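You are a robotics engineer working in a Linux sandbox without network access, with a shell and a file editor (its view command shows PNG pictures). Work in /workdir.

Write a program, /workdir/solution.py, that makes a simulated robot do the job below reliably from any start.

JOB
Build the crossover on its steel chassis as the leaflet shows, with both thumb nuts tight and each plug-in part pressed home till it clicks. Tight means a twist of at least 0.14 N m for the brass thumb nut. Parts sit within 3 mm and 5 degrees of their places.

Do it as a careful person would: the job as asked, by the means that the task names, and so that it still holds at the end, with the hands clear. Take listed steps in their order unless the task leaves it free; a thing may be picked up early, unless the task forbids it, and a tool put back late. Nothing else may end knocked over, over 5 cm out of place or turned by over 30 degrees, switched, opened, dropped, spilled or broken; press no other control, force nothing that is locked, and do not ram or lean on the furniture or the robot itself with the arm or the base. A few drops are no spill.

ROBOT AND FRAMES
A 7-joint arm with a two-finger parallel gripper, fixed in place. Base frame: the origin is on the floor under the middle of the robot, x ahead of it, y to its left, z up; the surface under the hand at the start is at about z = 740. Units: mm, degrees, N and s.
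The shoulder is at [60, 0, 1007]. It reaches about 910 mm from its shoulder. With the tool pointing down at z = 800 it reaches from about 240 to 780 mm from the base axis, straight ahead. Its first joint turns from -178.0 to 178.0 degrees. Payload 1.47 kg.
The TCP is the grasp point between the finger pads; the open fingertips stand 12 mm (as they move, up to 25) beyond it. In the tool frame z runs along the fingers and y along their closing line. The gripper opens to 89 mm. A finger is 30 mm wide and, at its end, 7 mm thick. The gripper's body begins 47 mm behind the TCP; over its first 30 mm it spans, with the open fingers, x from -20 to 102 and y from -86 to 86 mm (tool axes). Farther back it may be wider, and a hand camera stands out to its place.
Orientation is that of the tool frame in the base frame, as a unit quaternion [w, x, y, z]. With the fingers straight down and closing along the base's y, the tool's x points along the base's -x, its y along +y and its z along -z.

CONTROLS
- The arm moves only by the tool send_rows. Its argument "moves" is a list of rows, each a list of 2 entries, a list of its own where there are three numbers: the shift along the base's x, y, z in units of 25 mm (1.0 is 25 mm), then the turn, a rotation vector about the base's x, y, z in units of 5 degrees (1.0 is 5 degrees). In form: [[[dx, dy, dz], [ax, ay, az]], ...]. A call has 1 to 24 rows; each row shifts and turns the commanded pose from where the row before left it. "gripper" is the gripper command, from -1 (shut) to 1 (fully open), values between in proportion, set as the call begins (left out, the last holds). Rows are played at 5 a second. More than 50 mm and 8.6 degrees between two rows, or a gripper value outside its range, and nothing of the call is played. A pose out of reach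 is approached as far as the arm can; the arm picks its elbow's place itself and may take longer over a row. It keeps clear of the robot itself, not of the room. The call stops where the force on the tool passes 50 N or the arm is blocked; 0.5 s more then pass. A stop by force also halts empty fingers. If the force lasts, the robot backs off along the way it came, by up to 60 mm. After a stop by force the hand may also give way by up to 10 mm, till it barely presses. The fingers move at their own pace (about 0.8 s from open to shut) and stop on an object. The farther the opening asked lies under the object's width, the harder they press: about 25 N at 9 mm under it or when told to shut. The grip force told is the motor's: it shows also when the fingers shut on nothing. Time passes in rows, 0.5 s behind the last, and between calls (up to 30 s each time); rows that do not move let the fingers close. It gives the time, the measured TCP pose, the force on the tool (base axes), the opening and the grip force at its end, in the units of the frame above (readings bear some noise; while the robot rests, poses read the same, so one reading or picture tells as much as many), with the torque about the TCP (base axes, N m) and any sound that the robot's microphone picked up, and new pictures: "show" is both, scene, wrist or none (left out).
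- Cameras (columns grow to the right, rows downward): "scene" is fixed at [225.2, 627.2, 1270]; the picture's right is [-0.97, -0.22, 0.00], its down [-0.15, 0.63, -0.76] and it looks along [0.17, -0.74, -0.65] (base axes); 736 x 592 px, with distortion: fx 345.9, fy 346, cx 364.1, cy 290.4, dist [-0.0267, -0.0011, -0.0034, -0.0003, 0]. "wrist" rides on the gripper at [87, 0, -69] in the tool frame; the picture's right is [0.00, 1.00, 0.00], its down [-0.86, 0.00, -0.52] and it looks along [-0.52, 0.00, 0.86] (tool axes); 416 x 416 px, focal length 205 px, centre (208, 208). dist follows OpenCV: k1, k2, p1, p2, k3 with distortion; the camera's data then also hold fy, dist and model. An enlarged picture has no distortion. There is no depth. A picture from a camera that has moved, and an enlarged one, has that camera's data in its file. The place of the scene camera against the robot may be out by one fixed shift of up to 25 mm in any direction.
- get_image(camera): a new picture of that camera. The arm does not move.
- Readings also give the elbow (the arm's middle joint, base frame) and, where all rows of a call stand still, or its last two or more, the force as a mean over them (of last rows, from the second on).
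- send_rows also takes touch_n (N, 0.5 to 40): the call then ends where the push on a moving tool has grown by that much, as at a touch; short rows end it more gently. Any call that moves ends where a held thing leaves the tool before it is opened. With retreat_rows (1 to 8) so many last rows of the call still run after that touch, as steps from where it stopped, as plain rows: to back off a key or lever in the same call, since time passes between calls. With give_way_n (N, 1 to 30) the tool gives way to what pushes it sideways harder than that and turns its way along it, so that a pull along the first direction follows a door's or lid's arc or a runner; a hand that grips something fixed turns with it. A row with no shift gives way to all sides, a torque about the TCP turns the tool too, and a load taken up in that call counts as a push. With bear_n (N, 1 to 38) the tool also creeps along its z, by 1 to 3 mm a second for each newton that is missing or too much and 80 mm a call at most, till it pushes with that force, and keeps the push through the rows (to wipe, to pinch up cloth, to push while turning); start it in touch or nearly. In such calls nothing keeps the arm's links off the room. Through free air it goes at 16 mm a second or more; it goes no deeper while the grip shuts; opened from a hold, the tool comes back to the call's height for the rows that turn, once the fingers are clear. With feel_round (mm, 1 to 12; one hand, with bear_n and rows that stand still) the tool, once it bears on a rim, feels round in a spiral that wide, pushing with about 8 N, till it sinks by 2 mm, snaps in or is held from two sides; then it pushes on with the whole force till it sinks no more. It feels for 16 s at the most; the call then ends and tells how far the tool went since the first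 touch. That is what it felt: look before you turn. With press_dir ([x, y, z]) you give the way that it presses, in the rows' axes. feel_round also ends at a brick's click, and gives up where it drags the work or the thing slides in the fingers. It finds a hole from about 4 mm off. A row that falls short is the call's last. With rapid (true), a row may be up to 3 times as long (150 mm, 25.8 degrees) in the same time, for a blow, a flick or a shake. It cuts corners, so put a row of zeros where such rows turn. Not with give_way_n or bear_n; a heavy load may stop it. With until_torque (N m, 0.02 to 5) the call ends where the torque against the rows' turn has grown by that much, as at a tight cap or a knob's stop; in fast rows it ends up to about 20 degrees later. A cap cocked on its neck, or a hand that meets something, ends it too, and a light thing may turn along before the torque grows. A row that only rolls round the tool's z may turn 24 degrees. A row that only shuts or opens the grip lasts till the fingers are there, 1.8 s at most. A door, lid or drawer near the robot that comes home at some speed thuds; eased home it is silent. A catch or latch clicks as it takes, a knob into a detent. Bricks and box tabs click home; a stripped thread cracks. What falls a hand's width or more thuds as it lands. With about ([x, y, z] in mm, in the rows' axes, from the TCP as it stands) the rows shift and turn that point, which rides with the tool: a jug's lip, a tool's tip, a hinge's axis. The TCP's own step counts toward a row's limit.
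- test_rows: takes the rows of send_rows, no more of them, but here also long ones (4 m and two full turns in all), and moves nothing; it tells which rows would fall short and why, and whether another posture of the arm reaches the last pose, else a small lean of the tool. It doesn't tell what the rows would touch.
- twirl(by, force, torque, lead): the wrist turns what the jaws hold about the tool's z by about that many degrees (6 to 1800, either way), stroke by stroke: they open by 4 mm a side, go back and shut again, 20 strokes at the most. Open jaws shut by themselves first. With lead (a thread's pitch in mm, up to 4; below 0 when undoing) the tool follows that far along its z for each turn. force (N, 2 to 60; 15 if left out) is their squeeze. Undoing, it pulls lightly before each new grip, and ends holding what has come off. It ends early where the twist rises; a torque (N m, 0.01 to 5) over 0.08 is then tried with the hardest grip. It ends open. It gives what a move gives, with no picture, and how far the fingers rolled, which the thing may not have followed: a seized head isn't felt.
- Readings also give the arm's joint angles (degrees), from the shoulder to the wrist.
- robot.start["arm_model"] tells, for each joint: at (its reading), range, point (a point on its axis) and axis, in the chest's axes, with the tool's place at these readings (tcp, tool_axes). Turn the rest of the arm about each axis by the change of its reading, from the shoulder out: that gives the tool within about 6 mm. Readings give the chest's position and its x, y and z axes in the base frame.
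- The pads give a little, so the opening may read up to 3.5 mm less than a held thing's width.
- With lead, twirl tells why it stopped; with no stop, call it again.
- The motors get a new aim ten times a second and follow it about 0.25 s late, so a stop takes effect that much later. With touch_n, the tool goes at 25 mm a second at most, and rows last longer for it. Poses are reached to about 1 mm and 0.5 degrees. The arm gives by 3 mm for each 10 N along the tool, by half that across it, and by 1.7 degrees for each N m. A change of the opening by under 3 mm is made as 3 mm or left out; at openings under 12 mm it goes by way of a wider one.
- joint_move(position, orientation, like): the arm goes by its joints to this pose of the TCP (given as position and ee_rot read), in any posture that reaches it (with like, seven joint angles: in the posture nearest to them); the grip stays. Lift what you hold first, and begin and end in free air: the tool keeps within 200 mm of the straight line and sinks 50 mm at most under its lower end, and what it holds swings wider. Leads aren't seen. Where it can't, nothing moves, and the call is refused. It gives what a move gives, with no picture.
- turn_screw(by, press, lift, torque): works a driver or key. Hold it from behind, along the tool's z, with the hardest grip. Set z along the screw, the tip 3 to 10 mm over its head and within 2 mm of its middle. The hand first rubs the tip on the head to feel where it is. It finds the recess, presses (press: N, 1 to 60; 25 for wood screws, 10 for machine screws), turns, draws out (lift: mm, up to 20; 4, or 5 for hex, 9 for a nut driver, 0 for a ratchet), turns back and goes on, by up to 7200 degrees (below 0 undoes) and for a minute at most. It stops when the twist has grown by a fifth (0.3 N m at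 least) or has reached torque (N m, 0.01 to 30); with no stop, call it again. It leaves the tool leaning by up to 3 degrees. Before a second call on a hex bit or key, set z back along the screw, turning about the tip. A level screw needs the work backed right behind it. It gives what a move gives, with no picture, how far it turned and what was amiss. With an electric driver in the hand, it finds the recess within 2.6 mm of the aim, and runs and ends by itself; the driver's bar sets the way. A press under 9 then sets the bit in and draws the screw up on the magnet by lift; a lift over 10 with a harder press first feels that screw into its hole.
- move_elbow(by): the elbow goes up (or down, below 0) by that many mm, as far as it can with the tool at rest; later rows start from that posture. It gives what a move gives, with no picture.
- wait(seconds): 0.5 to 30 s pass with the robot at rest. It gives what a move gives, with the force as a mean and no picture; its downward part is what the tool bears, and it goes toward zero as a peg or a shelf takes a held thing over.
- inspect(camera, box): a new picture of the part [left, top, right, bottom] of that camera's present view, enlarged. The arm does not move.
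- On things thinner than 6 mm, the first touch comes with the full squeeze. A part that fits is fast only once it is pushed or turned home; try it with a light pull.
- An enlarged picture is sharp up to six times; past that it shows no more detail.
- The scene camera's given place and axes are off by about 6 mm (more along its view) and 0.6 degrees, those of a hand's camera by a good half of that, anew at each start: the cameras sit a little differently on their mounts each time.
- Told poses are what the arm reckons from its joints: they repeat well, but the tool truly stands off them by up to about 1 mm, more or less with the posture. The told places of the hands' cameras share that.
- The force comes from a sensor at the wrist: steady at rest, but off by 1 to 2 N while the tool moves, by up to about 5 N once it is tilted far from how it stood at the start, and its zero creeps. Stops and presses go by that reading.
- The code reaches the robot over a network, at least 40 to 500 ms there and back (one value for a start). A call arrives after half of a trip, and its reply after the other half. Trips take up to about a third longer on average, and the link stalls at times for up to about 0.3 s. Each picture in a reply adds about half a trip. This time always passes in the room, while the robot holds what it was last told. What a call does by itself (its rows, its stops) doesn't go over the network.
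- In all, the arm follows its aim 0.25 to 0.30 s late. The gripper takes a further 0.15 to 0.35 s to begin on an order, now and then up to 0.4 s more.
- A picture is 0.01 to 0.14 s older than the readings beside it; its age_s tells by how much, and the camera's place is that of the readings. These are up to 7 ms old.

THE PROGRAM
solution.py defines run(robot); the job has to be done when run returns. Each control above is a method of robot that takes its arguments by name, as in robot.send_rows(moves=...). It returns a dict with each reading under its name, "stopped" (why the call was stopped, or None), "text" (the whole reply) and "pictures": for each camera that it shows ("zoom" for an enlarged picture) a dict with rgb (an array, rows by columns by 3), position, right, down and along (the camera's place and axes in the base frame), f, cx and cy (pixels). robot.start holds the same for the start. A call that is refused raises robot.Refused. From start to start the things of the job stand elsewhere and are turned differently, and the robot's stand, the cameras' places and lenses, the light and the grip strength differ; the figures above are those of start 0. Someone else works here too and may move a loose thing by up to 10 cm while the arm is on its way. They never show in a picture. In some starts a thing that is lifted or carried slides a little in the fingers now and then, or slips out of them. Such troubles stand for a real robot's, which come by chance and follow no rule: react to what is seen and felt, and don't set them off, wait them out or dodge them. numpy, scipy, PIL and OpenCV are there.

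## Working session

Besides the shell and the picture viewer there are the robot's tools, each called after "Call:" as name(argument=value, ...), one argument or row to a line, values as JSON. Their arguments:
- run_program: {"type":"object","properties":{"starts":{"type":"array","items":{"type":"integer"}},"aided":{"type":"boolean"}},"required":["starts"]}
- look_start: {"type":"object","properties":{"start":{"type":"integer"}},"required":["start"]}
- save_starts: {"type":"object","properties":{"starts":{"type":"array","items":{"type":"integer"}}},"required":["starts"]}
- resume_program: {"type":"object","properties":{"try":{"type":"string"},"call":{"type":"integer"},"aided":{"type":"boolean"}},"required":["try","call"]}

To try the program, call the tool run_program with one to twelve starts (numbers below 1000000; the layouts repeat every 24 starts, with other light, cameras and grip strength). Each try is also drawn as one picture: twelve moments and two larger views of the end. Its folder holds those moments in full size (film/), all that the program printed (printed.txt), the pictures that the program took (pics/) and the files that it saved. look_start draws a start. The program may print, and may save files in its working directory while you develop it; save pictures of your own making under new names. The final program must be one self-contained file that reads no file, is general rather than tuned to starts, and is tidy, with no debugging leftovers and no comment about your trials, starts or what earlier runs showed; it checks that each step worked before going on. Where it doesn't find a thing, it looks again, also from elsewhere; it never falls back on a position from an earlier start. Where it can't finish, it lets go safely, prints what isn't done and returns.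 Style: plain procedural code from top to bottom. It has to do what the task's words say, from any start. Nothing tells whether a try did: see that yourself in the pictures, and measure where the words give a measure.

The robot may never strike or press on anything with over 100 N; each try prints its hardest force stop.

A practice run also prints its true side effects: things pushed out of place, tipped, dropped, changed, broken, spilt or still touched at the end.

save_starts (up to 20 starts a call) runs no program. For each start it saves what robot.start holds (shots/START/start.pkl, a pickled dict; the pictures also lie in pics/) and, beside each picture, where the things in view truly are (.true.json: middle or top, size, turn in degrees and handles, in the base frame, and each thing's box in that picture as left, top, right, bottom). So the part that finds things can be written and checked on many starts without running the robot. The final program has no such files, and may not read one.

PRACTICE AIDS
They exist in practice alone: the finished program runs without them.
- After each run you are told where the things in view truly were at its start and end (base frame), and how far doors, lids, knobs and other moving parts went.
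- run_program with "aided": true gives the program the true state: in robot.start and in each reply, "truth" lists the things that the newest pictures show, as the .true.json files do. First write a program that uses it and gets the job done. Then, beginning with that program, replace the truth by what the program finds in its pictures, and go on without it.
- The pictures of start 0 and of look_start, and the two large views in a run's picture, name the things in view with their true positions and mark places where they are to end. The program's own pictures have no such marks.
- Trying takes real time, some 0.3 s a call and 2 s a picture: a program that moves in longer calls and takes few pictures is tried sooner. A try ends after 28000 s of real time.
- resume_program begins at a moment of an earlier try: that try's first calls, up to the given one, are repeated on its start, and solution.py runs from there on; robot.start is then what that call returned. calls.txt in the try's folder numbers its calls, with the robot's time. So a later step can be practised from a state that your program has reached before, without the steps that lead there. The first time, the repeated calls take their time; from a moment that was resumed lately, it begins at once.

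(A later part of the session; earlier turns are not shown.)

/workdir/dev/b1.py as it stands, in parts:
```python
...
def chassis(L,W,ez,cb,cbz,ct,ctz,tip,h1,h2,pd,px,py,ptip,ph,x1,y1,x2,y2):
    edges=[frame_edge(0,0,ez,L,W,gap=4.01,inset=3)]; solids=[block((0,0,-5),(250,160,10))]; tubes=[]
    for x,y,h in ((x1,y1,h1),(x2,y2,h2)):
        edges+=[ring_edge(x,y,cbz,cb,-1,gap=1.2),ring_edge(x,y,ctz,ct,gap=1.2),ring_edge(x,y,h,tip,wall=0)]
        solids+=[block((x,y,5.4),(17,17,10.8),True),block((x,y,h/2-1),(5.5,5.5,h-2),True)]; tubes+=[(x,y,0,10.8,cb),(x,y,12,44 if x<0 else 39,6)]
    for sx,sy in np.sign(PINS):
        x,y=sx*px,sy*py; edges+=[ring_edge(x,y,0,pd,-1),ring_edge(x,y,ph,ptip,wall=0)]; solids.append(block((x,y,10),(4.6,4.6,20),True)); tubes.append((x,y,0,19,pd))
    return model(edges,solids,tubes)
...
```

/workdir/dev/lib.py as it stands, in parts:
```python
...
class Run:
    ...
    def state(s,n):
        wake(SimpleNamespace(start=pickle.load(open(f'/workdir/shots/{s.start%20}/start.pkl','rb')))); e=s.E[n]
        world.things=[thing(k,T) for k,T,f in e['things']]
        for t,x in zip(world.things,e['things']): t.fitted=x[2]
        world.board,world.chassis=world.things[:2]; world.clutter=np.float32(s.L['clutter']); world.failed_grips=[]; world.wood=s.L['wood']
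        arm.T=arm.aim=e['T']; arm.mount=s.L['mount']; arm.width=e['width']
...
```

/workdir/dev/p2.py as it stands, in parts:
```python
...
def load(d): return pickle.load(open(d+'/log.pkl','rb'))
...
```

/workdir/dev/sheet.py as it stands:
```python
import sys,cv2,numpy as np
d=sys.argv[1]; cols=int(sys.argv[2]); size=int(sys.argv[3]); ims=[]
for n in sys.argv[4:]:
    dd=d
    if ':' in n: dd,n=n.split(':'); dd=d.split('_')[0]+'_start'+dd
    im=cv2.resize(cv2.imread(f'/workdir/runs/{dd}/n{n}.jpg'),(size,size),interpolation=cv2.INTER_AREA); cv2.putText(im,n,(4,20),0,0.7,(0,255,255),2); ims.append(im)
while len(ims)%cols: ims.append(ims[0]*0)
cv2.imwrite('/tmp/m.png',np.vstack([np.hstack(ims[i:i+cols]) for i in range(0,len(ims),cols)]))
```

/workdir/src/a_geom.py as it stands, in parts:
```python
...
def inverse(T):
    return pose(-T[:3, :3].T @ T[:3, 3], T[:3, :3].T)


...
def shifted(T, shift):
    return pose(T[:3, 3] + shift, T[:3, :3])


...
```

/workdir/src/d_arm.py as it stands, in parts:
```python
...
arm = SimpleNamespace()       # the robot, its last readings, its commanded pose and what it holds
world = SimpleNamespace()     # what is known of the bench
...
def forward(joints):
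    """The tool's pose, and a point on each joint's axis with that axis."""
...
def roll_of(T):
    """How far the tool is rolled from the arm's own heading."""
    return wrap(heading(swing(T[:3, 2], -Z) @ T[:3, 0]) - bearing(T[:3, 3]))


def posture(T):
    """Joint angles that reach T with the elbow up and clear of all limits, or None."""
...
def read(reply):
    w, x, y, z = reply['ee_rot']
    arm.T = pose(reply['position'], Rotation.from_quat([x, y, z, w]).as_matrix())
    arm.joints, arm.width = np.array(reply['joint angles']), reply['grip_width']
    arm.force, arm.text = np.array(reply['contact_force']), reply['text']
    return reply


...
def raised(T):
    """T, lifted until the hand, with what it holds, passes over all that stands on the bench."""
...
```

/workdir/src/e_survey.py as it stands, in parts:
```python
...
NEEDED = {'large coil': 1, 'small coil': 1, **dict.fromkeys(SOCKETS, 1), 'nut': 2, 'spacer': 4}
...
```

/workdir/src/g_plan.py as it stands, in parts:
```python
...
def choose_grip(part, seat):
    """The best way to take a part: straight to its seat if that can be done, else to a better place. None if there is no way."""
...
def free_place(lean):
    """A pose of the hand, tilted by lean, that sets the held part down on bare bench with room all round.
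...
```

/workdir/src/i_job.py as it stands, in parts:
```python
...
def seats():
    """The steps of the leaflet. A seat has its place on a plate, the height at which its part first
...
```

```bash
cd /workdir; echo 13; grep -m1 -B7 SETBACK runs/013_start13/trace.txt | cut -c1-210; echo 10; grep "^\*" runs/013_start10/trace.txt | cut -c1-420 | head -7; echo 18; grep -m1 -B3 "SETBACK a place" runs/013_start18/trace.txt | cut -c1-200;  grep -m1 -B16 "SETBACK the nut does" runs/013_start18/trace.txt | cut -c1-330 | grep -v "send_rows {'moves': [0-9]*}"
```

```text
13
377 932.7 send_rows {'moves': 5, 'touch_n': 8} p[683.5, -119.4, 822.5] f[-0.3, 0.1, 0.4] m[-0.01, -0.05, 0.0] w29.7 j[-13, 39, -1, 87, 12, 52, 99] 
* 378 hover black can 0.67 [1.25 0.46 0.00] pic[90]
379 936.5 send_rows {'moves': 13, 'touch_n': 4} p[688.4, -113.1, 777.9] f[-0.4, 0.0, 0.5] m[-0.01, -0.05, -0.01] w29.7 j[-12, 44, -1, 87, 12, 48, 99] 
380 938.0 send_rows {'moves': 1, 'gripper': -1.0} p[688.4, -113.1, 777.8] f[-0.4, 0.3, 0.6] m[-0.03, -0.06, -0.02] w19.5 j[-12, 44, -1, 87, 12, 48, 98] ['mean force: [-0.36, 0.26, 0.69]']
* 380 grip black can -0.50 [0.09 0.06 0.26]
381 939.2 send_rows {'moves': 2} p[688.1, -113.4, 792.9] f[-0.1, -0.1, 0.2] m[0.02, -0.01, 0.0] w19.5 j[-12, 42, -1, 86, 12, 49, 98] 
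382 940.6 send_rows {'moves': 3} p[688.0, -113.5, 850.4] f[-0.1, 0.3, 0.4] m[-0.06, -0.02, -0.01] w19.5 j[-12, 37, -2, 85, 12, 56, 100] 
* 382 SETBACK joint_move was refused: it found no way there; nothing moved
10
* 10 calib 0.88 [4.3 1.55 0.29]
* 32 found ((board 0.27) (chassis 0.46) (parts mat 0.57) (board rest 0.26) (nut 0.73) (white resistor 0.71) (large coil 0.65) (grey resistor 0.60) (small coil 0.60) (red capacitor 0.59) (yellow capacitor 0.55) (nut 0.54) (black can 0.43) (blue can 0.42) (spacer 0.36) (terminal plug 0.35) (spacer 0.30)) {'spacer': 2}
* 36 sight chassis 0.56 2 [601.8 73.2 751.2] [0.26 0.11 0.13] -3.8 [-0.00 0.00 1.00] pic[1, 2]
* 40 examine spacer 0.08 [910.4 -69.3 749.6] [-0.27 -0.95 0.17] pic[3, 4]
* 40 SETBACK the spacer is not where it was
* 46 SETBACK there is no place to look from
* 48 SETBACK there is no place to look from
18
138 228.9 send_rows {'moves': 4} p[395.0, -16.2, 844.2] f[-0.6, -0.7, -0.1] m[0.09, -0.08, 0.02] w57.6 j[-2, -16, -1, 157, 0, 36, -3] 
139 230.5 send_rows {'moves': 1, 'gripper': 1.0} p[395.2, -16.1, 843.1] f[-0.4, -0.6, -0.1] m[0.09, -0.06, 0.02] w88.4 j[-2, -16, -1, 157, 0, 36, -3] ['mean force: [-0.4, -0.65, -0.17]']
140 232.6 joint_move {} p[467.1, 408.5, 1010.7] f[-0.4, -0.4, -0.2] m[0.07, -0.04, 0.02] w88.4 j[44, 18, 2, 87, -2, 73, 46] 
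* 141 SETBACK a place is out of reach
438 843.2 joint_move {} p[495.8, 254.9, 849.2] f[-1.0, -0.5, -0.4] m[0.06, -0.16, 0.02] w21.6 j[30, 15, 1, 119, 0, 46, 2] 
439 845.2 send_rows {'moves': 3, 'touch_n': 8} p[494.3, 256.1, 838.1] f[-0.9, -0.5, -0.5] m[0.06, -0.14, 0.01] w21.6 j[30, 16, 1, 119, 0, 44, 2] 
* 441 hold nut 0.48 [-0.38 0.02 -0.08] [0.00 0.54 -0.00] pic[87]
* 441 plate board 0.60 [-0.38 -0.55 -0.03] pic[88, 89]
443 848.2 send_rows {'moves': 6, 'touch_n': 3} p[495.1, 255.3, 821.4] f[-0.9, -0.2, 0.3] m[0.0, -0.1, 0.01] w21.6 j[30, 18, 1, 119, 0, 43, 2] ["stopped in row 4: the force on the tool changed by as much as was asked; the commanded pose now lies on the row's line, as far along as the tool got"]
* 443 down 6.0 [-0.22 0.23] [-0.90 -0.20 0.30]
444 909.7 twirl {'by': 1440, 'lead': 1.0, 'torque': 0.2} p[494.8, 254.9, 818.2] f[-1.1, -0.4, -0.3] m[0.04, -0.16, 0.01] w32.4 j[72, 25, -44, 118, 25, 46, 175] ['mean force: [-0.88, -0.49, -0.28]', 'fingers rolled: 1090.0', 'strokes: 7']
* 444 twirl 2.76 [-0.52 -0.17] [-1.10 -0.40 -0.30] 1090.0
445 969.7 twirl {'by': 1440, 'lead': 1.0, 'torque': 0.2} p[494.7, 254.6, 816.0] f[-0.8, -0.2, -0.3] m[0.02, -0.13, 0.01] w32.4 j[70, 25, -42, 119, 26, 46, 175] ['mean force: [-0.8, -0.23, -0.3]', 'fingers rolled: 900.0', 'strokes: 6']
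* 445 twirl 0.56 [-0.62 -0.47] [-0.80 -0.20 -0.30] 900.0
446 1003.0 twirl {'by': 1440, 'lead': 1.0, 'torque': 0.2} p[494.4, 254.5, 815.3] f[-0.6, -0.7, -0.4] m[0.08, -0.09, 0.01] w32.8 j[31, 19, -1, 120, 2, 42, -19] ['mean force: [-0.88, -0.47, -0.33]', 'fingers rolled: 207.0', 'strokes: 4', 'stopped: the twist at the wrist rose to the torque asked for']
* 446 twirl -0.14 [-0.92 -0.57] [-0.60 -0.70 -0.40] 207.0
447 1030.2 twirl {'by': 1440, 'lead': 1.0, 'torque': 0.2} p[494.2, 254.8, 815.3] f[-0.6, -0.7, -0.2] m[0.08, -0.1, 0.01] w32.8 j[37, 19, -7, 120, 4, 42, 12] ['mean force: [-0.71, -0.51, -0.14]', 'fingers rolled: 213.0', 'strokes: 4', 'stopped: the twist at the wrist rose to the torque asked for']
* 447 twirl -0.14 [-1.12 -0.27] [-0.60 -0.70 -0.20] 213.0
* 447 SETBACK the nut does not run down its stud
```

```bash
cd /workdir && grep "^\*" runs/013_start7/trace.txt | cut -c1-150 | sed -n 3,200p | grep -v "hold\|plate\|down\|grip" | sed 's/the commanded.*//' | head -64; grep -m1 -B5 "SETBACK" runs/013_start7/trace.txt | cut -c1-200
```

```text
* 36 sight chassis 0.38 42 [718.5 185.9 749.9] [0.95 -0.29 -0.46] -89.1 [-0.00 0.00 1.00] pic[1, 2]
* 41 drag [-26.9 -7.6 0.00] 18.1 [8.1 5.4 -0.10] [-24.7 -3.8 -0.67]
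* 48 sight chassis 0.50 2 [702.6 179.3 749.5] [2.69 3.9 -0.88] -95.2 [0.00 0.00 1.00] pic[3, 4]
* 53 drag [-27.9 2.15 0.00] 17.3 [8.2 1.40 -0.30] [-24.1 0.13 0.23]
* 60 sight chassis 0.36 42 [685.6 176.9 749.5] [0.76 -0.81 -0.85] -89.7 [0.00 -0.00 1.00] pic[5, 6]
* 64 examine spacer 0.52 [576.6 283.1 744.7] [-0.00 -0.00 1.00] pic[7, 8]
* 68 hover spacer 0.79 [0.92 0.30 -0.00] pic[9]
* 75 put spacer [432.2 296.3 746.0] -0.04
* 82 drag [-41.9 3.1 0.00] 17.6 [8.9 1.40 -0.30] [-38.6 1.73 0.83]
* 89 sight chassis 0.44 42 [659.9 175.6 749.7] [0.14 -0.60 -0.65] -81.1 [0.00 -0.00 1.00] pic[10, 11]
* 94 drag [-27.9 1.80 0.00] 18.1 [7.5 0.40 0.20] [-24.5 1.44 -0.37]
* 101 sight chassis 0.37 42 [644.3 176.1 749.6] [1.46 -0.08 -0.76] -75.0 [0.00 -0.00 1.00] pic[12, 13]
* 105 examine spacer 0.54 [431.4 296.1 745.6] [0.01 0.00 1.00] pic[14, 15]
* 105 plan spacer [0.00 0.00 1.00] 2.07 True 0 -6.5 0.00
* 109 hover spacer 0.91 [0.70 0.12 -0.00] pic[16]
* 123 home spacer 0.72 [-0.16 -0.35 -0.77] 0.04 pic[20]
* 127 examine spacer 0.52 [567.7 601.6 745.7] [-0.00 -0.00 1.00] pic[21, 22]
* 127 plan spacer [-0.00 -0.00 1.00] 34.4 False 45.0 29.7 45.0
* 131 hover spacer 0.90 [0.26 0.80 -0.00] pic[23]
* 140 put spacer [432.7 308.3 746.8] 0.79
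* 149 examine spacer 0.45 [433.3 308.0 746.1] [0.02 -0.00 1.00] pic[24, 25]
* 149 plan spacer [0.00 -0.00 1.00] 2.05 True 0 -4.6 0.00
* 153 hover spacer 0.88 [0.40 -0.08 -0.00] pic[26]
* 170 home spacer 0.75 [0.20 -0.14 0.44] 0.05 pic[30]
* 174 examine spacer 0.57 [597.8 363.7 751.9] [0.00 0.00 1.00] pic[31, 32]
* 174 plan spacer [0.00 0.00 1.00] 2.08 True 0 7.0 0.00
* 178 hover spacer 0.87 [-0.78 -0.13 0.00] pic[33]
* 182 SETBACK a move was cut short: stopped in row 3: the held thing left the tool; 
* 192 examine spacer 0.48 [596.8 363.3 752.7] [0.00 0.01 1.00] pic[34, 35]
* 192 plan spacer [0.00 0.00 1.00] 2.05 True 0 -4.3 0.00
* 196 hover spacer 0.87 [-0.37 -0.51 0.00] pic[36]
* 200 SETBACK the fingers did not close on the spacer as they should
* 206 examine spacer 0.00 [608.5 348.8 755.7] [0.86 -0.24 0.45] pic[37, 38]
* 206 SETBACK the spacer is not where it was
* 214 examine spacer 0.45 [666.1 372.6 752.7] [0.01 0.02 1.00] pic[39, 40]
* 214 plan spacer [0.00 0.00 1.00] 14.7 False 10.0 -7.2 10.0
* 218 hover spacer 0.88 [0.04 -0.24 0.00] pic[41]
* 225 put spacer [431.7 308.6 746.0] -0.01
* 232 examine spacer 0.53 [432.1 308.9 745.9] [0.01 0.01 1.00] pic[42, 43]
* 232 plan spacer [0.00 0.00 1.00] 2.02 True 0 -0.78 0.00
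* 236 hover spacer 0.89 [0.29 0.39 -0.00] pic[44]
* 253 home spacer 0.80 [0.31 0.15 -0.41] 0.06 pic[48]
* 257 examine spacer 0.13 [840.3 -80.0 748.1] [0.29 0.95 -0.08] pic[49, 50]
* 257 plan spacer [-0.29 -0.95 0.08] 55.1 False 30.0 -10.3 30.3
* 262 hover spacer 0.09 [0.33 0.68 -0.00] pic[51]
* 262 SETBACK the spacer is no longer there
* 269 examine spacer 0.27 [839.1 -72.3 748.0] [1.00 -0.01 -0.05] pic[52, 53]
* 269 plan spacer [-1.00 0.01 0.00] 59.9 False 30.0 4.6 30.0
* 274 hover spacer 0.32 [1.18 -0.66 -0.00] pic[54]
* 276 SETBACK the fingers met something at the spacer: stopped in row 12: the force on the tool changed by as much as was asked; 
* 283 examine spacer 0.21 [849.4 -61.5 748.0] [1.00 -0.02 0.02] pic[55, 56]
* 283 plan spacer [1.00 -0.02 0.00] 67.7 False 30.0 3.5 30.0
* 288 hover spacer 0.27 [0.59 -0.42 0.00] pic[57]
* 290 SETBACK the fingers met something at the spacer: stopped in row 9: the force on the tool changed by as much as was asked; 
* 297 examine spacer 0.14 [860.8 -75.6 749.5] [-0.40 0.88 0.26] pic[58, 59]
* 297 plan spacer [-0.40 0.88 0.26] 63.8 False 45.0 24.1 47.0
* 301 hover spacer 0.23 [0.43 0.43 0.00] pic[60]
* 301 SETBACK the spacer is no longer there
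* 307 examine spacer 0.14 [856.1 -80.0 748.0] [-0.10 -1.00 0.01] pic[61, 62]
* 307 plan spacer [-0.10 -1.00 0.00] 63.8 False 45.0 0.29 45.0
* 312 hover spacer 0.16 [-0.54 1.23 0.00] pic[63]
* 312 SETBACK the spacer is no longer there
* 319 examine spacer 0.15 [854.8 -67.8 749.8] [-0.98 -0.02 0.20] pic[64, 65]
* 319 plan spacer [-0.98 -0.02 0.20] 54.4 False -16.3 6.1 62.0
179 341.3 send_rows {'moves': 12, 'touch_n': 4} p[597.2, 363.6, 772.7] f[0.5, -0.3, 0.5] m[0.06, 0.08, 0.0] w25.9 j[34, 48, 0, 79, 0, 53, -7] 
180 342.8 send_rows {'moves': 1, 'gripper': -1.0} p[597.3, 363.7, 773.0] f[0.3, -0.4, 0.6] m[0.09, 0.06, 0.0] w15.9 j[34, 48, 0, 79, 0, 53, -7] ['mean force: [0.33, -0.39, 0.43]']
* 180 grip spacer -0.10 [0.21 0.02 -1.19]
181 344.1 send_rows {'moves': 2} p[597.5, 363.5, 787.8] f[0.3, -0.4, 0.1] m[0.07, 0.07, -0.01] w15.9 j[34, 47, 0, 79, 0, 55, -7] 
182 345.7 send_rows {'moves': 3} p[597.1, 363.4, 846.1] f[0.0, -0.3, -0.1] m[0.06, 0.02, 0.0] w0.0 j[34, 42, 0, 77, 0, 61, -7] ['stopped in row 3: the held thing left the tool; the commanded pose is n
* 182 SETBACK a move was cut short: stopped in row 3: the held thing left the tool; the commanded pose is now the measured one
```

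```bash
cd /workdir && python3 dev/sheet.py 013_start7 4 330 1 2 33 36 37 38 52 54; sed -n '/^\* 196 hover/,/^\* 200/p' runs/013_start7/trace.txt | cut -c1-150
```

```text
* 196 hover spacer 0.87 [-0.37 -0.51 0.00] pic[36]
197 371.0 send_rows {'moves': 12, 'touch_n': 4} p[595.9, 362.7, 773.4] f[0.2, -0.2, 0.3] m[0.04, 0.04, 0.0] w26.5 j[34, 47, 1, 80, -1, 52, 5] 
198 372.5 send_rows {'moves': 1, 'gripper': -1.0} p[595.9, 362.7, 773.6] f[0.2, 0.1, 0.1] m[-0.01, 0.04, 0.0] w0.0 j[34, 47, 0, 80, -1, 52, 5] ['mean 
* 198 grip spacer -16.0 [-0.57 -0.05 -0.49]
199 374.0 send_rows {'moves': 1, 'gripper': -0.41} p[595.9, 362.7, 773.6] f[0.5, 0.0, 0.4] m[0.0, 0.08, 0.01] w25.9 j[34, 47, 0, 80, -1, 52, 5] ['mean
200 375.7 send_rows {'moves': 4} p[595.4, 363.1, 818.7] f[0.1, -0.4, -0.1] m[0.07, 0.04, 0.0] w25.9 j[34, 43, 1, 79, -1, 57, 5] 
* 200 SETBACK the fingers did not close on the spacer as they should
```

View /tmp/m.png

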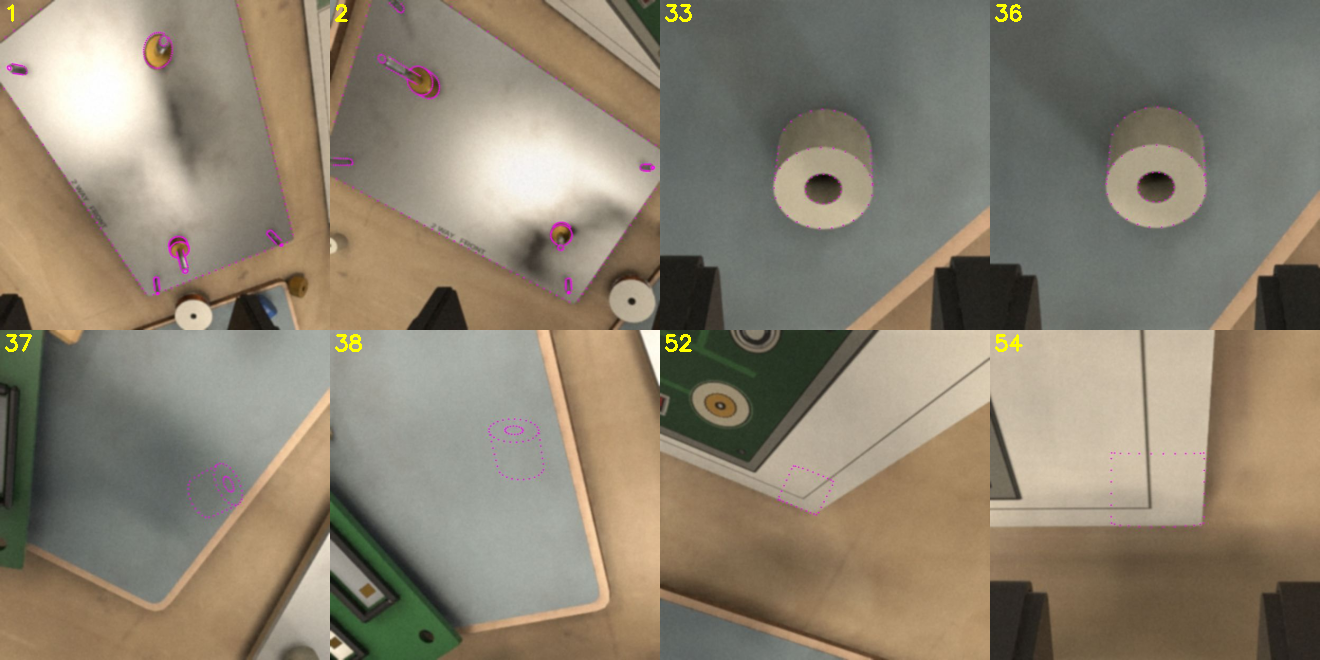

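```bash
cd /workdir && export OMP_NUM_THREADS=1 OPENBLAS_NUM_THREADS=1 && cat > /tmp/t.py <<'EOF'
exec(open('/workdir/dev/lib.py').read())
R=pickle.load(open('/workdir/dev/close.pkl','rb'))
for k in NEEDED: print(k,' '.join('%.2f'%x for x in sorted(r[4] for r in R if r[1]==k)[:6]))
r=Run('013_start13'); r.state(378); world.chassis.fitted=True
part=[t for t in world.things if t.kind=='black can'][0]; seat=[s for s in seats() if s.kind==part.kind][0]
plan=choose_grip(part,seat); arm.held,arm.hold,arm.width=part,inverse(plan.T)@part.T,plan.width
goal=shifted(free_place(plan.lean),10*Z); end=raised(goal); j1=posture(end); j0=np.array([-12,37,-2,85,12,56,100.]); print(plan.lean,goal[:3,3],end[:3,3],roll_of(end),j1,posture(goal))
for s in np.linspace(0,1,6): T=forward(j0+s*(j1-j0))[0]; print(T[:3,3],(raised(T)-T)[2,3])
EOF
python3 /tmp/t.py; grep -h "^\* [0-9]* \(home\|felt\|down\|pressed\)" runs/013_start1[38]/trace.txt | cut -d' ' -f3- | sed 's/pic.*//' | cut -c1-70 | paste - - | head -24
```

```text
large coil 0.15 0.35 0.36 0.39 0.40 0.42
small coil 0.24 0.28 0.33 0.40 0.44 0.48
blue can 0.23 0.23 0.27 0.28 0.30 0.33
black can 0.16 0.24 0.30 0.31 0.32 0.32
yellow capacitor 0.34 0.36 0.43 0.45 0.46 0.48
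red capacitor 0.28 0.29 0.32 0.35 0.40 0.41
white resistor 0.27 0.36 0.38 0.39 0.41 0.41
grey resistor 0.22 0.23 0.29 0.30 0.30 0.31
terminal plug 0.00 0.28 0.35 0.44 0.45 0.45
nut 0.17 0.20 0.26 0.28 0.28 0.29
spacer 0.00 0.01 0.02 0.06 0.22 0.22
62.0 [415.23 302.18 778.19] [415.23 302.18 847.45] 34.61151661058145 [  25.67    5.42    0.    147.9   114.36   47.34 -152.4 ] [  24.31   19.36    0.    144.55  120.8    52.7  -164.35]
[ 685.59 -120.06  852.39] 0.0
[656.94  20.79 849.3 ] 2.8904768063925985
[609.6  137.13 854.67] 3.295130755130458
[550.35 223.75 860.2 ] 0.0
[484.39 278.78 859.1 ] 0.0
[415.18 302.14 847.38] 0.06845587194027303
down 0.35 [-0.01 0.40] [0.00 0.10 0.30]	home spacer 0.91 [-0.09 0.06 -0.01] 0.02 
down 0.05 [-0.14 0.34] [-0.20 0.00 0.30]	home spacer 0.74 [0.05 0.22 0.69] 0.03 
down -0.15 [0.48 0.29] [-0.10 -0.10 0.50]	home spacer 0.83 [-0.06 0.31 -0.43] 0.04 
down 0.04 [0.06 0.13] [0.10 -0.10 0.60]	home spacer 0.83 [-0.29 -0.11 -0.34] 0.05 
down 0.17 [0.34 0.31] [-0.80 0.10 -0.50]	home board 0.75 [0.32 0.60 0.35] 0.20 
down 0.47 [-0.06 -0.41] [0.10 0.30 -1.60]	home large coil 0.75 [-0.40 -0.61 0.07] 0.11 
down 0.28 [0.15 -0.30] [-0.30 0.20 0.70]	home small coil 0.88 [0.00 -0.29 0.07] 0.10 
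down 6.4 [-0.21 -0.52] [-0.10 0.00 0.80]	home nut 0.71 [-0.12 -0.15 0.49] 0.06 
down 7.8 [0.17 -0.50] [-0.10 0.30 0.80]	felt 6.3 [-0.53 -0.90] [0.60 0.40 1.20]
home nut 0.60 [-0.00 -0.44 1.86] 0.10 	down 1.46 [-0.07 0.17] [-0.40 0.00 0.80]
pressed True 0.06 [-1.07 -0.83] [-0.60 0.70 0.50]	home blue can 0.62 [0.07 -0.06 0.81] 0.23 
down -0.44 [0.26 0.55] [-0.20 -0.70 1.30]	home spacer 0.69 [-0.02 0.54 -0.29] 0.08 
down 18.8 [0.41 0.36] [-0.40 -0.50 -0.30]	felt -0.48 [-0.59 -1.04] [0.10 -0.40 0.60]
down -0.48 [-0.59 -0.94] [-0.70 -0.70 2.50]	home spacer 0.57 [-0.30 -0.50 -0.41] 0.09 
down 18.8 [0.59 0.02] [-0.50 -0.30 0.00]	felt -0.26 [-0.11 -0.98] [-0.70 -0.50 0.60]
down -0.26 [-0.01 -0.98] [-1.30 -0.90 2.50]	home spacer 0.63 [0.21 -0.57 -0.91] 0.12 
down -0.29 [0.19 -0.36] [0.00 -0.60 -0.20]	home spacer 0.83 [-0.07 0.03 -0.72] 0.01 
down 34.8 [0.34 0.19] [0.00 -0.50 -2.60]	felt -0.18 [-0.26 -2.31] [-0.30 0.20 -1.80]
down -0.18 [-0.26 -2.31] [0.00 0.00 -2.70]	home board 0.41 [1.15 -2.08 0.19] 0.82 
down -0.10 [0.41 -0.22] [0.00 -0.80 -1.20]	home large coil 0.72 [0.46 0.19 0.02] 0.31 
down 0.15 [-0.01 -0.05] [-0.20 -0.50 -0.40]	home small coil 0.84 [0.10 -0.10 -0.42] 0.04 
down 7.6 [0.74 0.16] [-0.40 -0.90 0.20]	felt 5.3 [-0.96 -0.24] [0.80 0.00 0.40]
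home nut 0.65 [-0.08 -0.23 0.75] 0.09 	down 6.0 [-0.22 0.23] [-0.90 -0.20 0.30]
```

```bash
cd /workdir && wc -l src/*.py && cat src/a_geom.py src/b_models.py
```

```text
  110 src/a_geom.py
  148 src/b_models.py
  163 src/c_fit.py
  266 src/d_arm.py
  197 src/e_survey.py
  218 src/f_look.py
  150 src/g_plan.py
  254 src/h_act.py
  146 src/i_job.py
 1652 total
"""Builds the loudspeaker crossover on its chassis, in the order of the leaflet."""
import functools
import itertools
from types import SimpleNamespace

import cv2
import numpy as np
from scipy.spatial.transform import Rotation

# ---------------------------------------------------------------- geometry
# Poses are 4 x 4 matrices; lengths are mm, angles degrees.

X, Y, Z = np.eye(3)


def unit(v):
    v = np.asarray(v, float)
    return v / np.maximum(np.linalg.norm(v, axis=-1, keepdims=True), 1e-9)


def turn(axis, degrees):
    return Rotation.from_rotvec(unit(axis) * np.radians(degrees)).as_matrix()


def pose(p=(0, 0, 0), R=np.eye(3)):
    T = np.eye(4)
    T[:3, :3], T[:3, 3] = R, p
    return T


def inverse(T):
    return pose(-T[:3, :3].T @ T[:3, 3], T[:3, :3].T)


def apply(T, points):
    return np.asarray(points, float) @ T[:3, :3].T + T[:3, 3]


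def shifted(T, shift):
    return pose(T[:3, 3] + shift, T[:3, :3])


def rotvec(R):
    return Rotation.from_matrix(R).as_rotvec()


def nudged(T, step):
    """T shifted by step[:3] and turned about its own origin by step[3:] (radians)."""
    return pose(T[:3, 3] + step[:3], Rotation.from_rotvec(step[3:]).as_matrix() @ T[:3, :3])


def angle(a, b):
    return float(np.degrees(np.arccos(np.clip(unit(a) @ unit(b), -1, 1))))


def swing(a, b):
    """The least turn that takes the direction a to b."""
    return turn(np.cross(a, b), angle(a, b))


def heading(v):
    return float(np.degrees(np.arctan2(v[1], v[0])))


def wrap(degrees):
    return (degrees + 180) % 360 - 180


def block(middle, size, is_round=False):
    """A solid: a box, or a cylinder along z."""
    return pose(middle), np.array(size, float) / 2, is_round


def placed(T, solids):
    return [(T @ S, half, is_round) for S, half, is_round in solids]


def underside(solids):
    """The height of the lowest point of some solids."""
    return min(S[2, 3] - (half[0] * np.hypot(*S[2, :2]) + half[2] * abs(S[2, 2]) if is_round else np.abs(S[2, :3]) @ half)
               for S, half, is_round in solids)


def distance(solids, points):
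    """Signed distance from each point to the nearest of the solids."""
    nearest = np.full(len(points), 1e3)
    for S, half, is_round in solids:
        q = np.abs((points - S[:3, 3]) @ S[:3, :3])
        if is_round:
            q = np.stack([np.hypot(q[:, 0], q[:, 1]) - half[0], q[:, 2] - half[2]], 1)
        else:
            q = q - half
        gap = np.linalg.norm(np.maximum(q, 0), axis=1) + np.minimum(q.max(1), 0)
        nearest = np.minimum(nearest, gap)
    return nearest


def hidden(solids, eye, points):
    """Which of the points lie behind one of the solids as seen from the eye."""
    behind = np.zeros(len(points), bool)
    for S, half, is_round in solids:
        o, d = (eye - S[:3, 3]) @ S[:3, :3], (points - eye) @ S[:3, :3] + 1e-9
        a, b = (-half - o) / d, (half - o) / d
        enter, leave = np.minimum(a, b).max(1), np.maximum(a, b).min(1)
        if is_round:
            dd, od = (d[:, :2] ** 2).sum(1), d[:, :2] @ o[:2]
            root = np.sqrt(np.maximum(od ** 2 - dd * (o[:2] @ o[:2] - half[0] ** 2), 0))
            enter, leave = np.maximum(enter, (-od - root) / dd), np.minimum(leave, (root - od) / dd)
        behind |= (np.minimum(leave, 1) - np.maximum(enter, 0)) * np.linalg.norm(d, axis=1) > 1.0
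    return behind

# ---------------------------------------------------------------- what the things look like
# An edge is a row of sample points: place, direction, and the normals of the two faces that meet.

def line_edge(a, b, face1, face2, gap):
    a, b = np.array(a, float), np.array(b, float)
    n = max(2, int(np.linalg.norm(b - a) / gap))
    return np.array([[a + (b - a) * (i + 0.5) / n, unit(b - a), face1, face2] for i in range(n)])


def ring_edge(x, y, z, diameter, up=1, wall=1, gap=2.0):
    """A rim of a cylinder (wall=1), or of a hole or mark (wall=0), on a top (up=1) or bottom (-1)."""
    n = max(12, int(np.pi * diameter / gap))
    rows = []
    for a in np.arange(n) * 2 * np.pi / n:
        out = np.array([np.cos(a), np.sin(a), 0])
        rows.append([out * diameter / 2 + (x, y, z), np.cross(Z, out), up * Z, out if wall else up * Z])
    return np.array(rows)


def frame_edge(x, y, z, length, width, up=1, wall=1, gap=2.0, inset=0.5):
    """The same for the four sides of a rectangle, left out near its corners."""
    rows = []
    for out, along, reach, run in ((X, Y, length, width), (Y, X, width, length)):
        for side in (-1, 1):
            middle, arm = out * side * reach / 2 + (x, y, z), along * (run / 2 - inset)
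            rows.append(line_edge(middle - arm, middle + arm, up * Z, out * side if wall else up * Z, gap))
    return np.concatenate(rows)


def box_edges(length, width, height, gap=2.0):
    rows = [frame_edge(0, 0, up * height / 2, length, width, up, gap=gap, inset=1.5) for up in (-1, 1)]
    for sx, sy in itertools.product((-1, 1), repeat=2):
        corner = np.array([sx * length / 2, sy * width / 2, 0])
        rows.append(line_edge(corner - Z * (height / 2 - 1.5), corner + Z * (height / 2 - 1.5), sx * X, sy * Y, gap))
    return rows


def model(edges, solids, tubes=(), **more):
    """Tubes (x, y, lower z, upper z, diameter) are round walls, whose outline depends on the view.
    A thing that is picked up has a grip: the one of its solids that the fingers close on."""
    return SimpleNamespace(edges=np.concatenate(edges), solids=solids, tubes=tubes, **more)


def squarest(shape, way):
    """The normal of a thing's faces that is nearest to a direction in its own frame."""
    if shape.is_round and abs(way[2]) < 0.7:
        return unit(way * (1, 1, 0))
    return max(Z, -Z, *([] if shape.is_round else [X, -X, Y, -Y]), key=lambda normal: normal @ way)


PINS = [(-105, -60), (105, -60), (105, 60), (-105, 60)]
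STUDS = {'large coil': (-70, 25, 48), 'small coil': (75, -22, 43)}     # place and height over the plate
SOCKETS = {'blue can': (30, 44), 'black can': (74, 40), 'yellow capacitor': (-16, 45), 'red capacitor': (24, -45),
           'white resistor': (-72, -24), 'grey resistor': (-68, -55), 'terminal plug': (-20, -45)}
PRINTED = ('yellow capacitor', 'red capacitor', 'white resistor', 'grey resistor')
MAT, PLATE, PIN, SPACER, BOARD, SOCKET = 8, 11, 22, 12, 4, 5      # heights
HANDLE = (44, 16, 20)      # the block in the middle of the board
PITCH, TIGHT = 1.0, 0.2      # the studs' thread, and the torque in N m for the nuts


def round_part(diameter, height, bore=0.0, chamfer=0.0):
    edges = [ring_edge(0, 0, up * (height - chamfer) / 2, diameter - chamfer / 3, up) for up in (-1, 1)]
    if bore:
        edges += [ring_edge(0, 0, up * height / 2, bore, up, wall=0, gap=1.0) for up in (-1, 1)]
    size = np.array([diameter, diameter, height], float)
    return model(edges, [block((0, 0, 0), size, True)], [(0, 0, -height / 2, height / 2, diameter)],
                 size=size, is_round=True, grip=0)


def thumb_nut():
    """A knurled head on a short neck, which goes down."""
    edges = [ring_edge(0, 0, 6.5, 21.6), ring_edge(0, 0, -3.5, 21.6, -1), ring_edge(0, 0, -6.5, 14, -1)]
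    edges += [ring_edge(0, 0, up * 6.5, 6.4, up, wall=0, gap=1.0) for up in (-1, 1)]
    solids = [block((0, 0, 1.5), (21.6, 21.6, 10), True), block((0, 0, -5), (14, 14, 3), True)]
    return model(edges, solids, [(0, 0, -3.5, 6.5, 21.6), (0, 0, -7, -3.5, 14)],
                 size=np.array([21.6, 21.6, 13]), is_round=True, grip=0)


def box_part(length, width, height):
    """Its foot is chamfered, so that it looks a little lower than it is."""
    size = np.array([length, width, height], float)
    return model(box_edges(length, width, height - 0.9), [block((0, 0, 0), size)], size=size, is_round=False, grip=0)


def chassis_model():
    """Its origin is the middle of the plate's upper face."""
    edges = [frame_edge(0, 0, 0, 248, 158, gap=7, inset=3)]
    solids, tubes = [block((0, 0, -PLATE / 2), (250, 160, PLATE))], []
    for x, y, height in STUDS.values():
        edges += [ring_edge(x, y, 1.4, 18, -1, gap=1.2), ring_edge(x, y, SPACER - 1, 18, gap=1.2), ring_edge(x, y, height, 4, wall=0)]
        solids += [block((x, y, 5.4), (17.5, 17.5, 10.8), True), block((x, y, height / 2 - 0.5), (5.8, 5.8, height - 1), True)]
        tubes += [(x, y, 0, SPACER - 1, 18), (x, y, SPACER, height - 3, 6)]
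    for x, y in PINS:
        edges += [ring_edge(x, y, 0, 5, -1), ring_edge(x, y, PIN, 2, wall=0)]
        solids.append(block((x, y, PIN / 2 - 0.5), (4.8, 4.8, PIN - 1), True))
        tubes.append((x, y, 0, PIN - 3, 5))
    return model(edges, solids, tubes, size=np.array([250, 160, PLATE]))


def board_model():
    """Its origin is the middle of the upper face."""
    edges = [frame_edge(0, 0, 0, 229.5, 139.7, wall=0, gap=5, inset=4), frame_edge(0, 0, HANDLE[2], 43.4, 15, wall=0, gap=4)]
    edges += [ring_edge(x, y, 0, 6.1, wall=0) for x, y in PINS]
    edges += [ring_edge(x, y, 0, 7, wall=0) for x, y, _ in STUDS.values()]
    tracks = [(-35, 18, 50, 4.2), (50, 14, 70, 4.2), (40, -22, 46, 4.2), (-35, -20, 4.2, 36), (4, -26, 4.2, 36), (50, 29, 4.2, 30)]
    edges += [frame_edge(x, y, 0.2, length, width, wall=0, gap=4) for x, y, length, width in tracks]
    solids = [block((0, 0, -BOARD / 2), (230, 140, BOARD)), block((0, 0, HANDLE[2] / 2), HANDLE)]
    for name, (x, y) in SOCKETS.items():
        length, width, _ = MODELS[name].size
        if MODELS[name].is_round:
            edges += [ring_edge(x, y, SOCKET - 0.2, length + more, wall=0) for more in (0.5, 6.9)]
            continue
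        edges.append(frame_edge(x, y, 0.5, length - 1.5, width - 1.5, wall=0))
        for side in (-1, 1):
            solids += [block((x, y + side * (width / 2 + 2), SOCKET / 2), (length + 7, 3, SOCKET)),
                       block((x + side * (length / 2 + 2), y, SOCKET / 2), (3, width, SOCKET))]
    return model(edges, solids, size=np.array([230, 140, BOARD]), is_round=False, grip=1)


def mat_model(length, width, sticks=()):
    """Its origin is the middle of the upper face, which is grey-blue inside a wooden rim."""
    edges = [frame_edge(0, 0, 0, length - 8, width - 8, wall=0, gap=5, inset=8)]
    edges += [frame_edge(x, 40, 12, 10, 160, wall=0, gap=5) for x in sticks]
    solids = [block((0, 0, -MAT / 2), (length, width, MAT))] + [block((x, 40, 6), (10, 160, 12)) for x in sticks]
    return model(edges, solids, size=np.array([length, width, MAT]))


MODELS = {'spacer': round_part(16, 12, 5.8), 'nut': thumb_nut(),
          'large coil': round_part(52, 24, 7.2), 'small coil': round_part(40, 19, 7.2),
          'blue can': round_part(26, 40, chamfer=1.4), 'black can': round_part(20, 32, chamfer=1.4),
          'yellow capacitor': box_part(36, 18, 28), 'red capacitor': box_part(28, 15, 24),
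          'white resistor': box_part(46, 13, 19), 'grey resistor': box_part(34, 13, 19),
          'terminal plug': box_part(24, 17, 21), 'chassis': chassis_model(),
          'parts mat': mat_model(240, 240), 'board rest': mat_model(260, 240, (-40, 40))}
MODELS['board'] = board_model()


# Colours against that of the bench's wood, as logarithms: red over green, green over blue, and
# brightness; then how far each may stray.
NEUTRAL, BLUE_GREY = ((-0.14, -0.21, 0.3), (0.035, 0.04, 0.6)), ((-0.21, -0.25, 0.0), (0.035, 0.04, 0.5))
WHITE = ((-0.135, -0.165, 0.45), (0.04, 0.045, 0.35))
TONES = {'wood': ((0, 0, 0), (0.05, 0.06, 0.35)), 'chassis': NEUTRAL, 'parts mat': BLUE_GREY, 'board rest': BLUE_GREY,
         'board': ((-0.42, 0.07, -0.4), (0.17, 0.13, 0.6)), 'large coil': WHITE, 'small coil': WHITE, 'white resistor': WHITE,
         'spacer': ((-0.11, -0.12, 0.35), (0.04, 0.045, 0.35)), 'nut': ((0.07, 0.5, -0.3), (0.12, 0.22, 1.0)),
         'blue can': ((-0.5, -0.65, -0.4), (0.22, 0.2, 0.8)), 'black can': ((-0.13, -0.22, -1.2), (0.08, 0.08, 0.55)),
         'yellow capacitor': ((0.02, 0.9, 0.2), (0.11, 0.4, 0.5)), 'red capacitor': ((0.75, -0.15, -0.6), (0.4, 0.14, 0.8)),
         'grey resistor': ((-0.16, -0.22, -0.25), (0.025, 0.03, 0.35)), 'terminal plug': ((0.45, 0.5, -0.2), (0.2, 0.3, 0.6))}
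```

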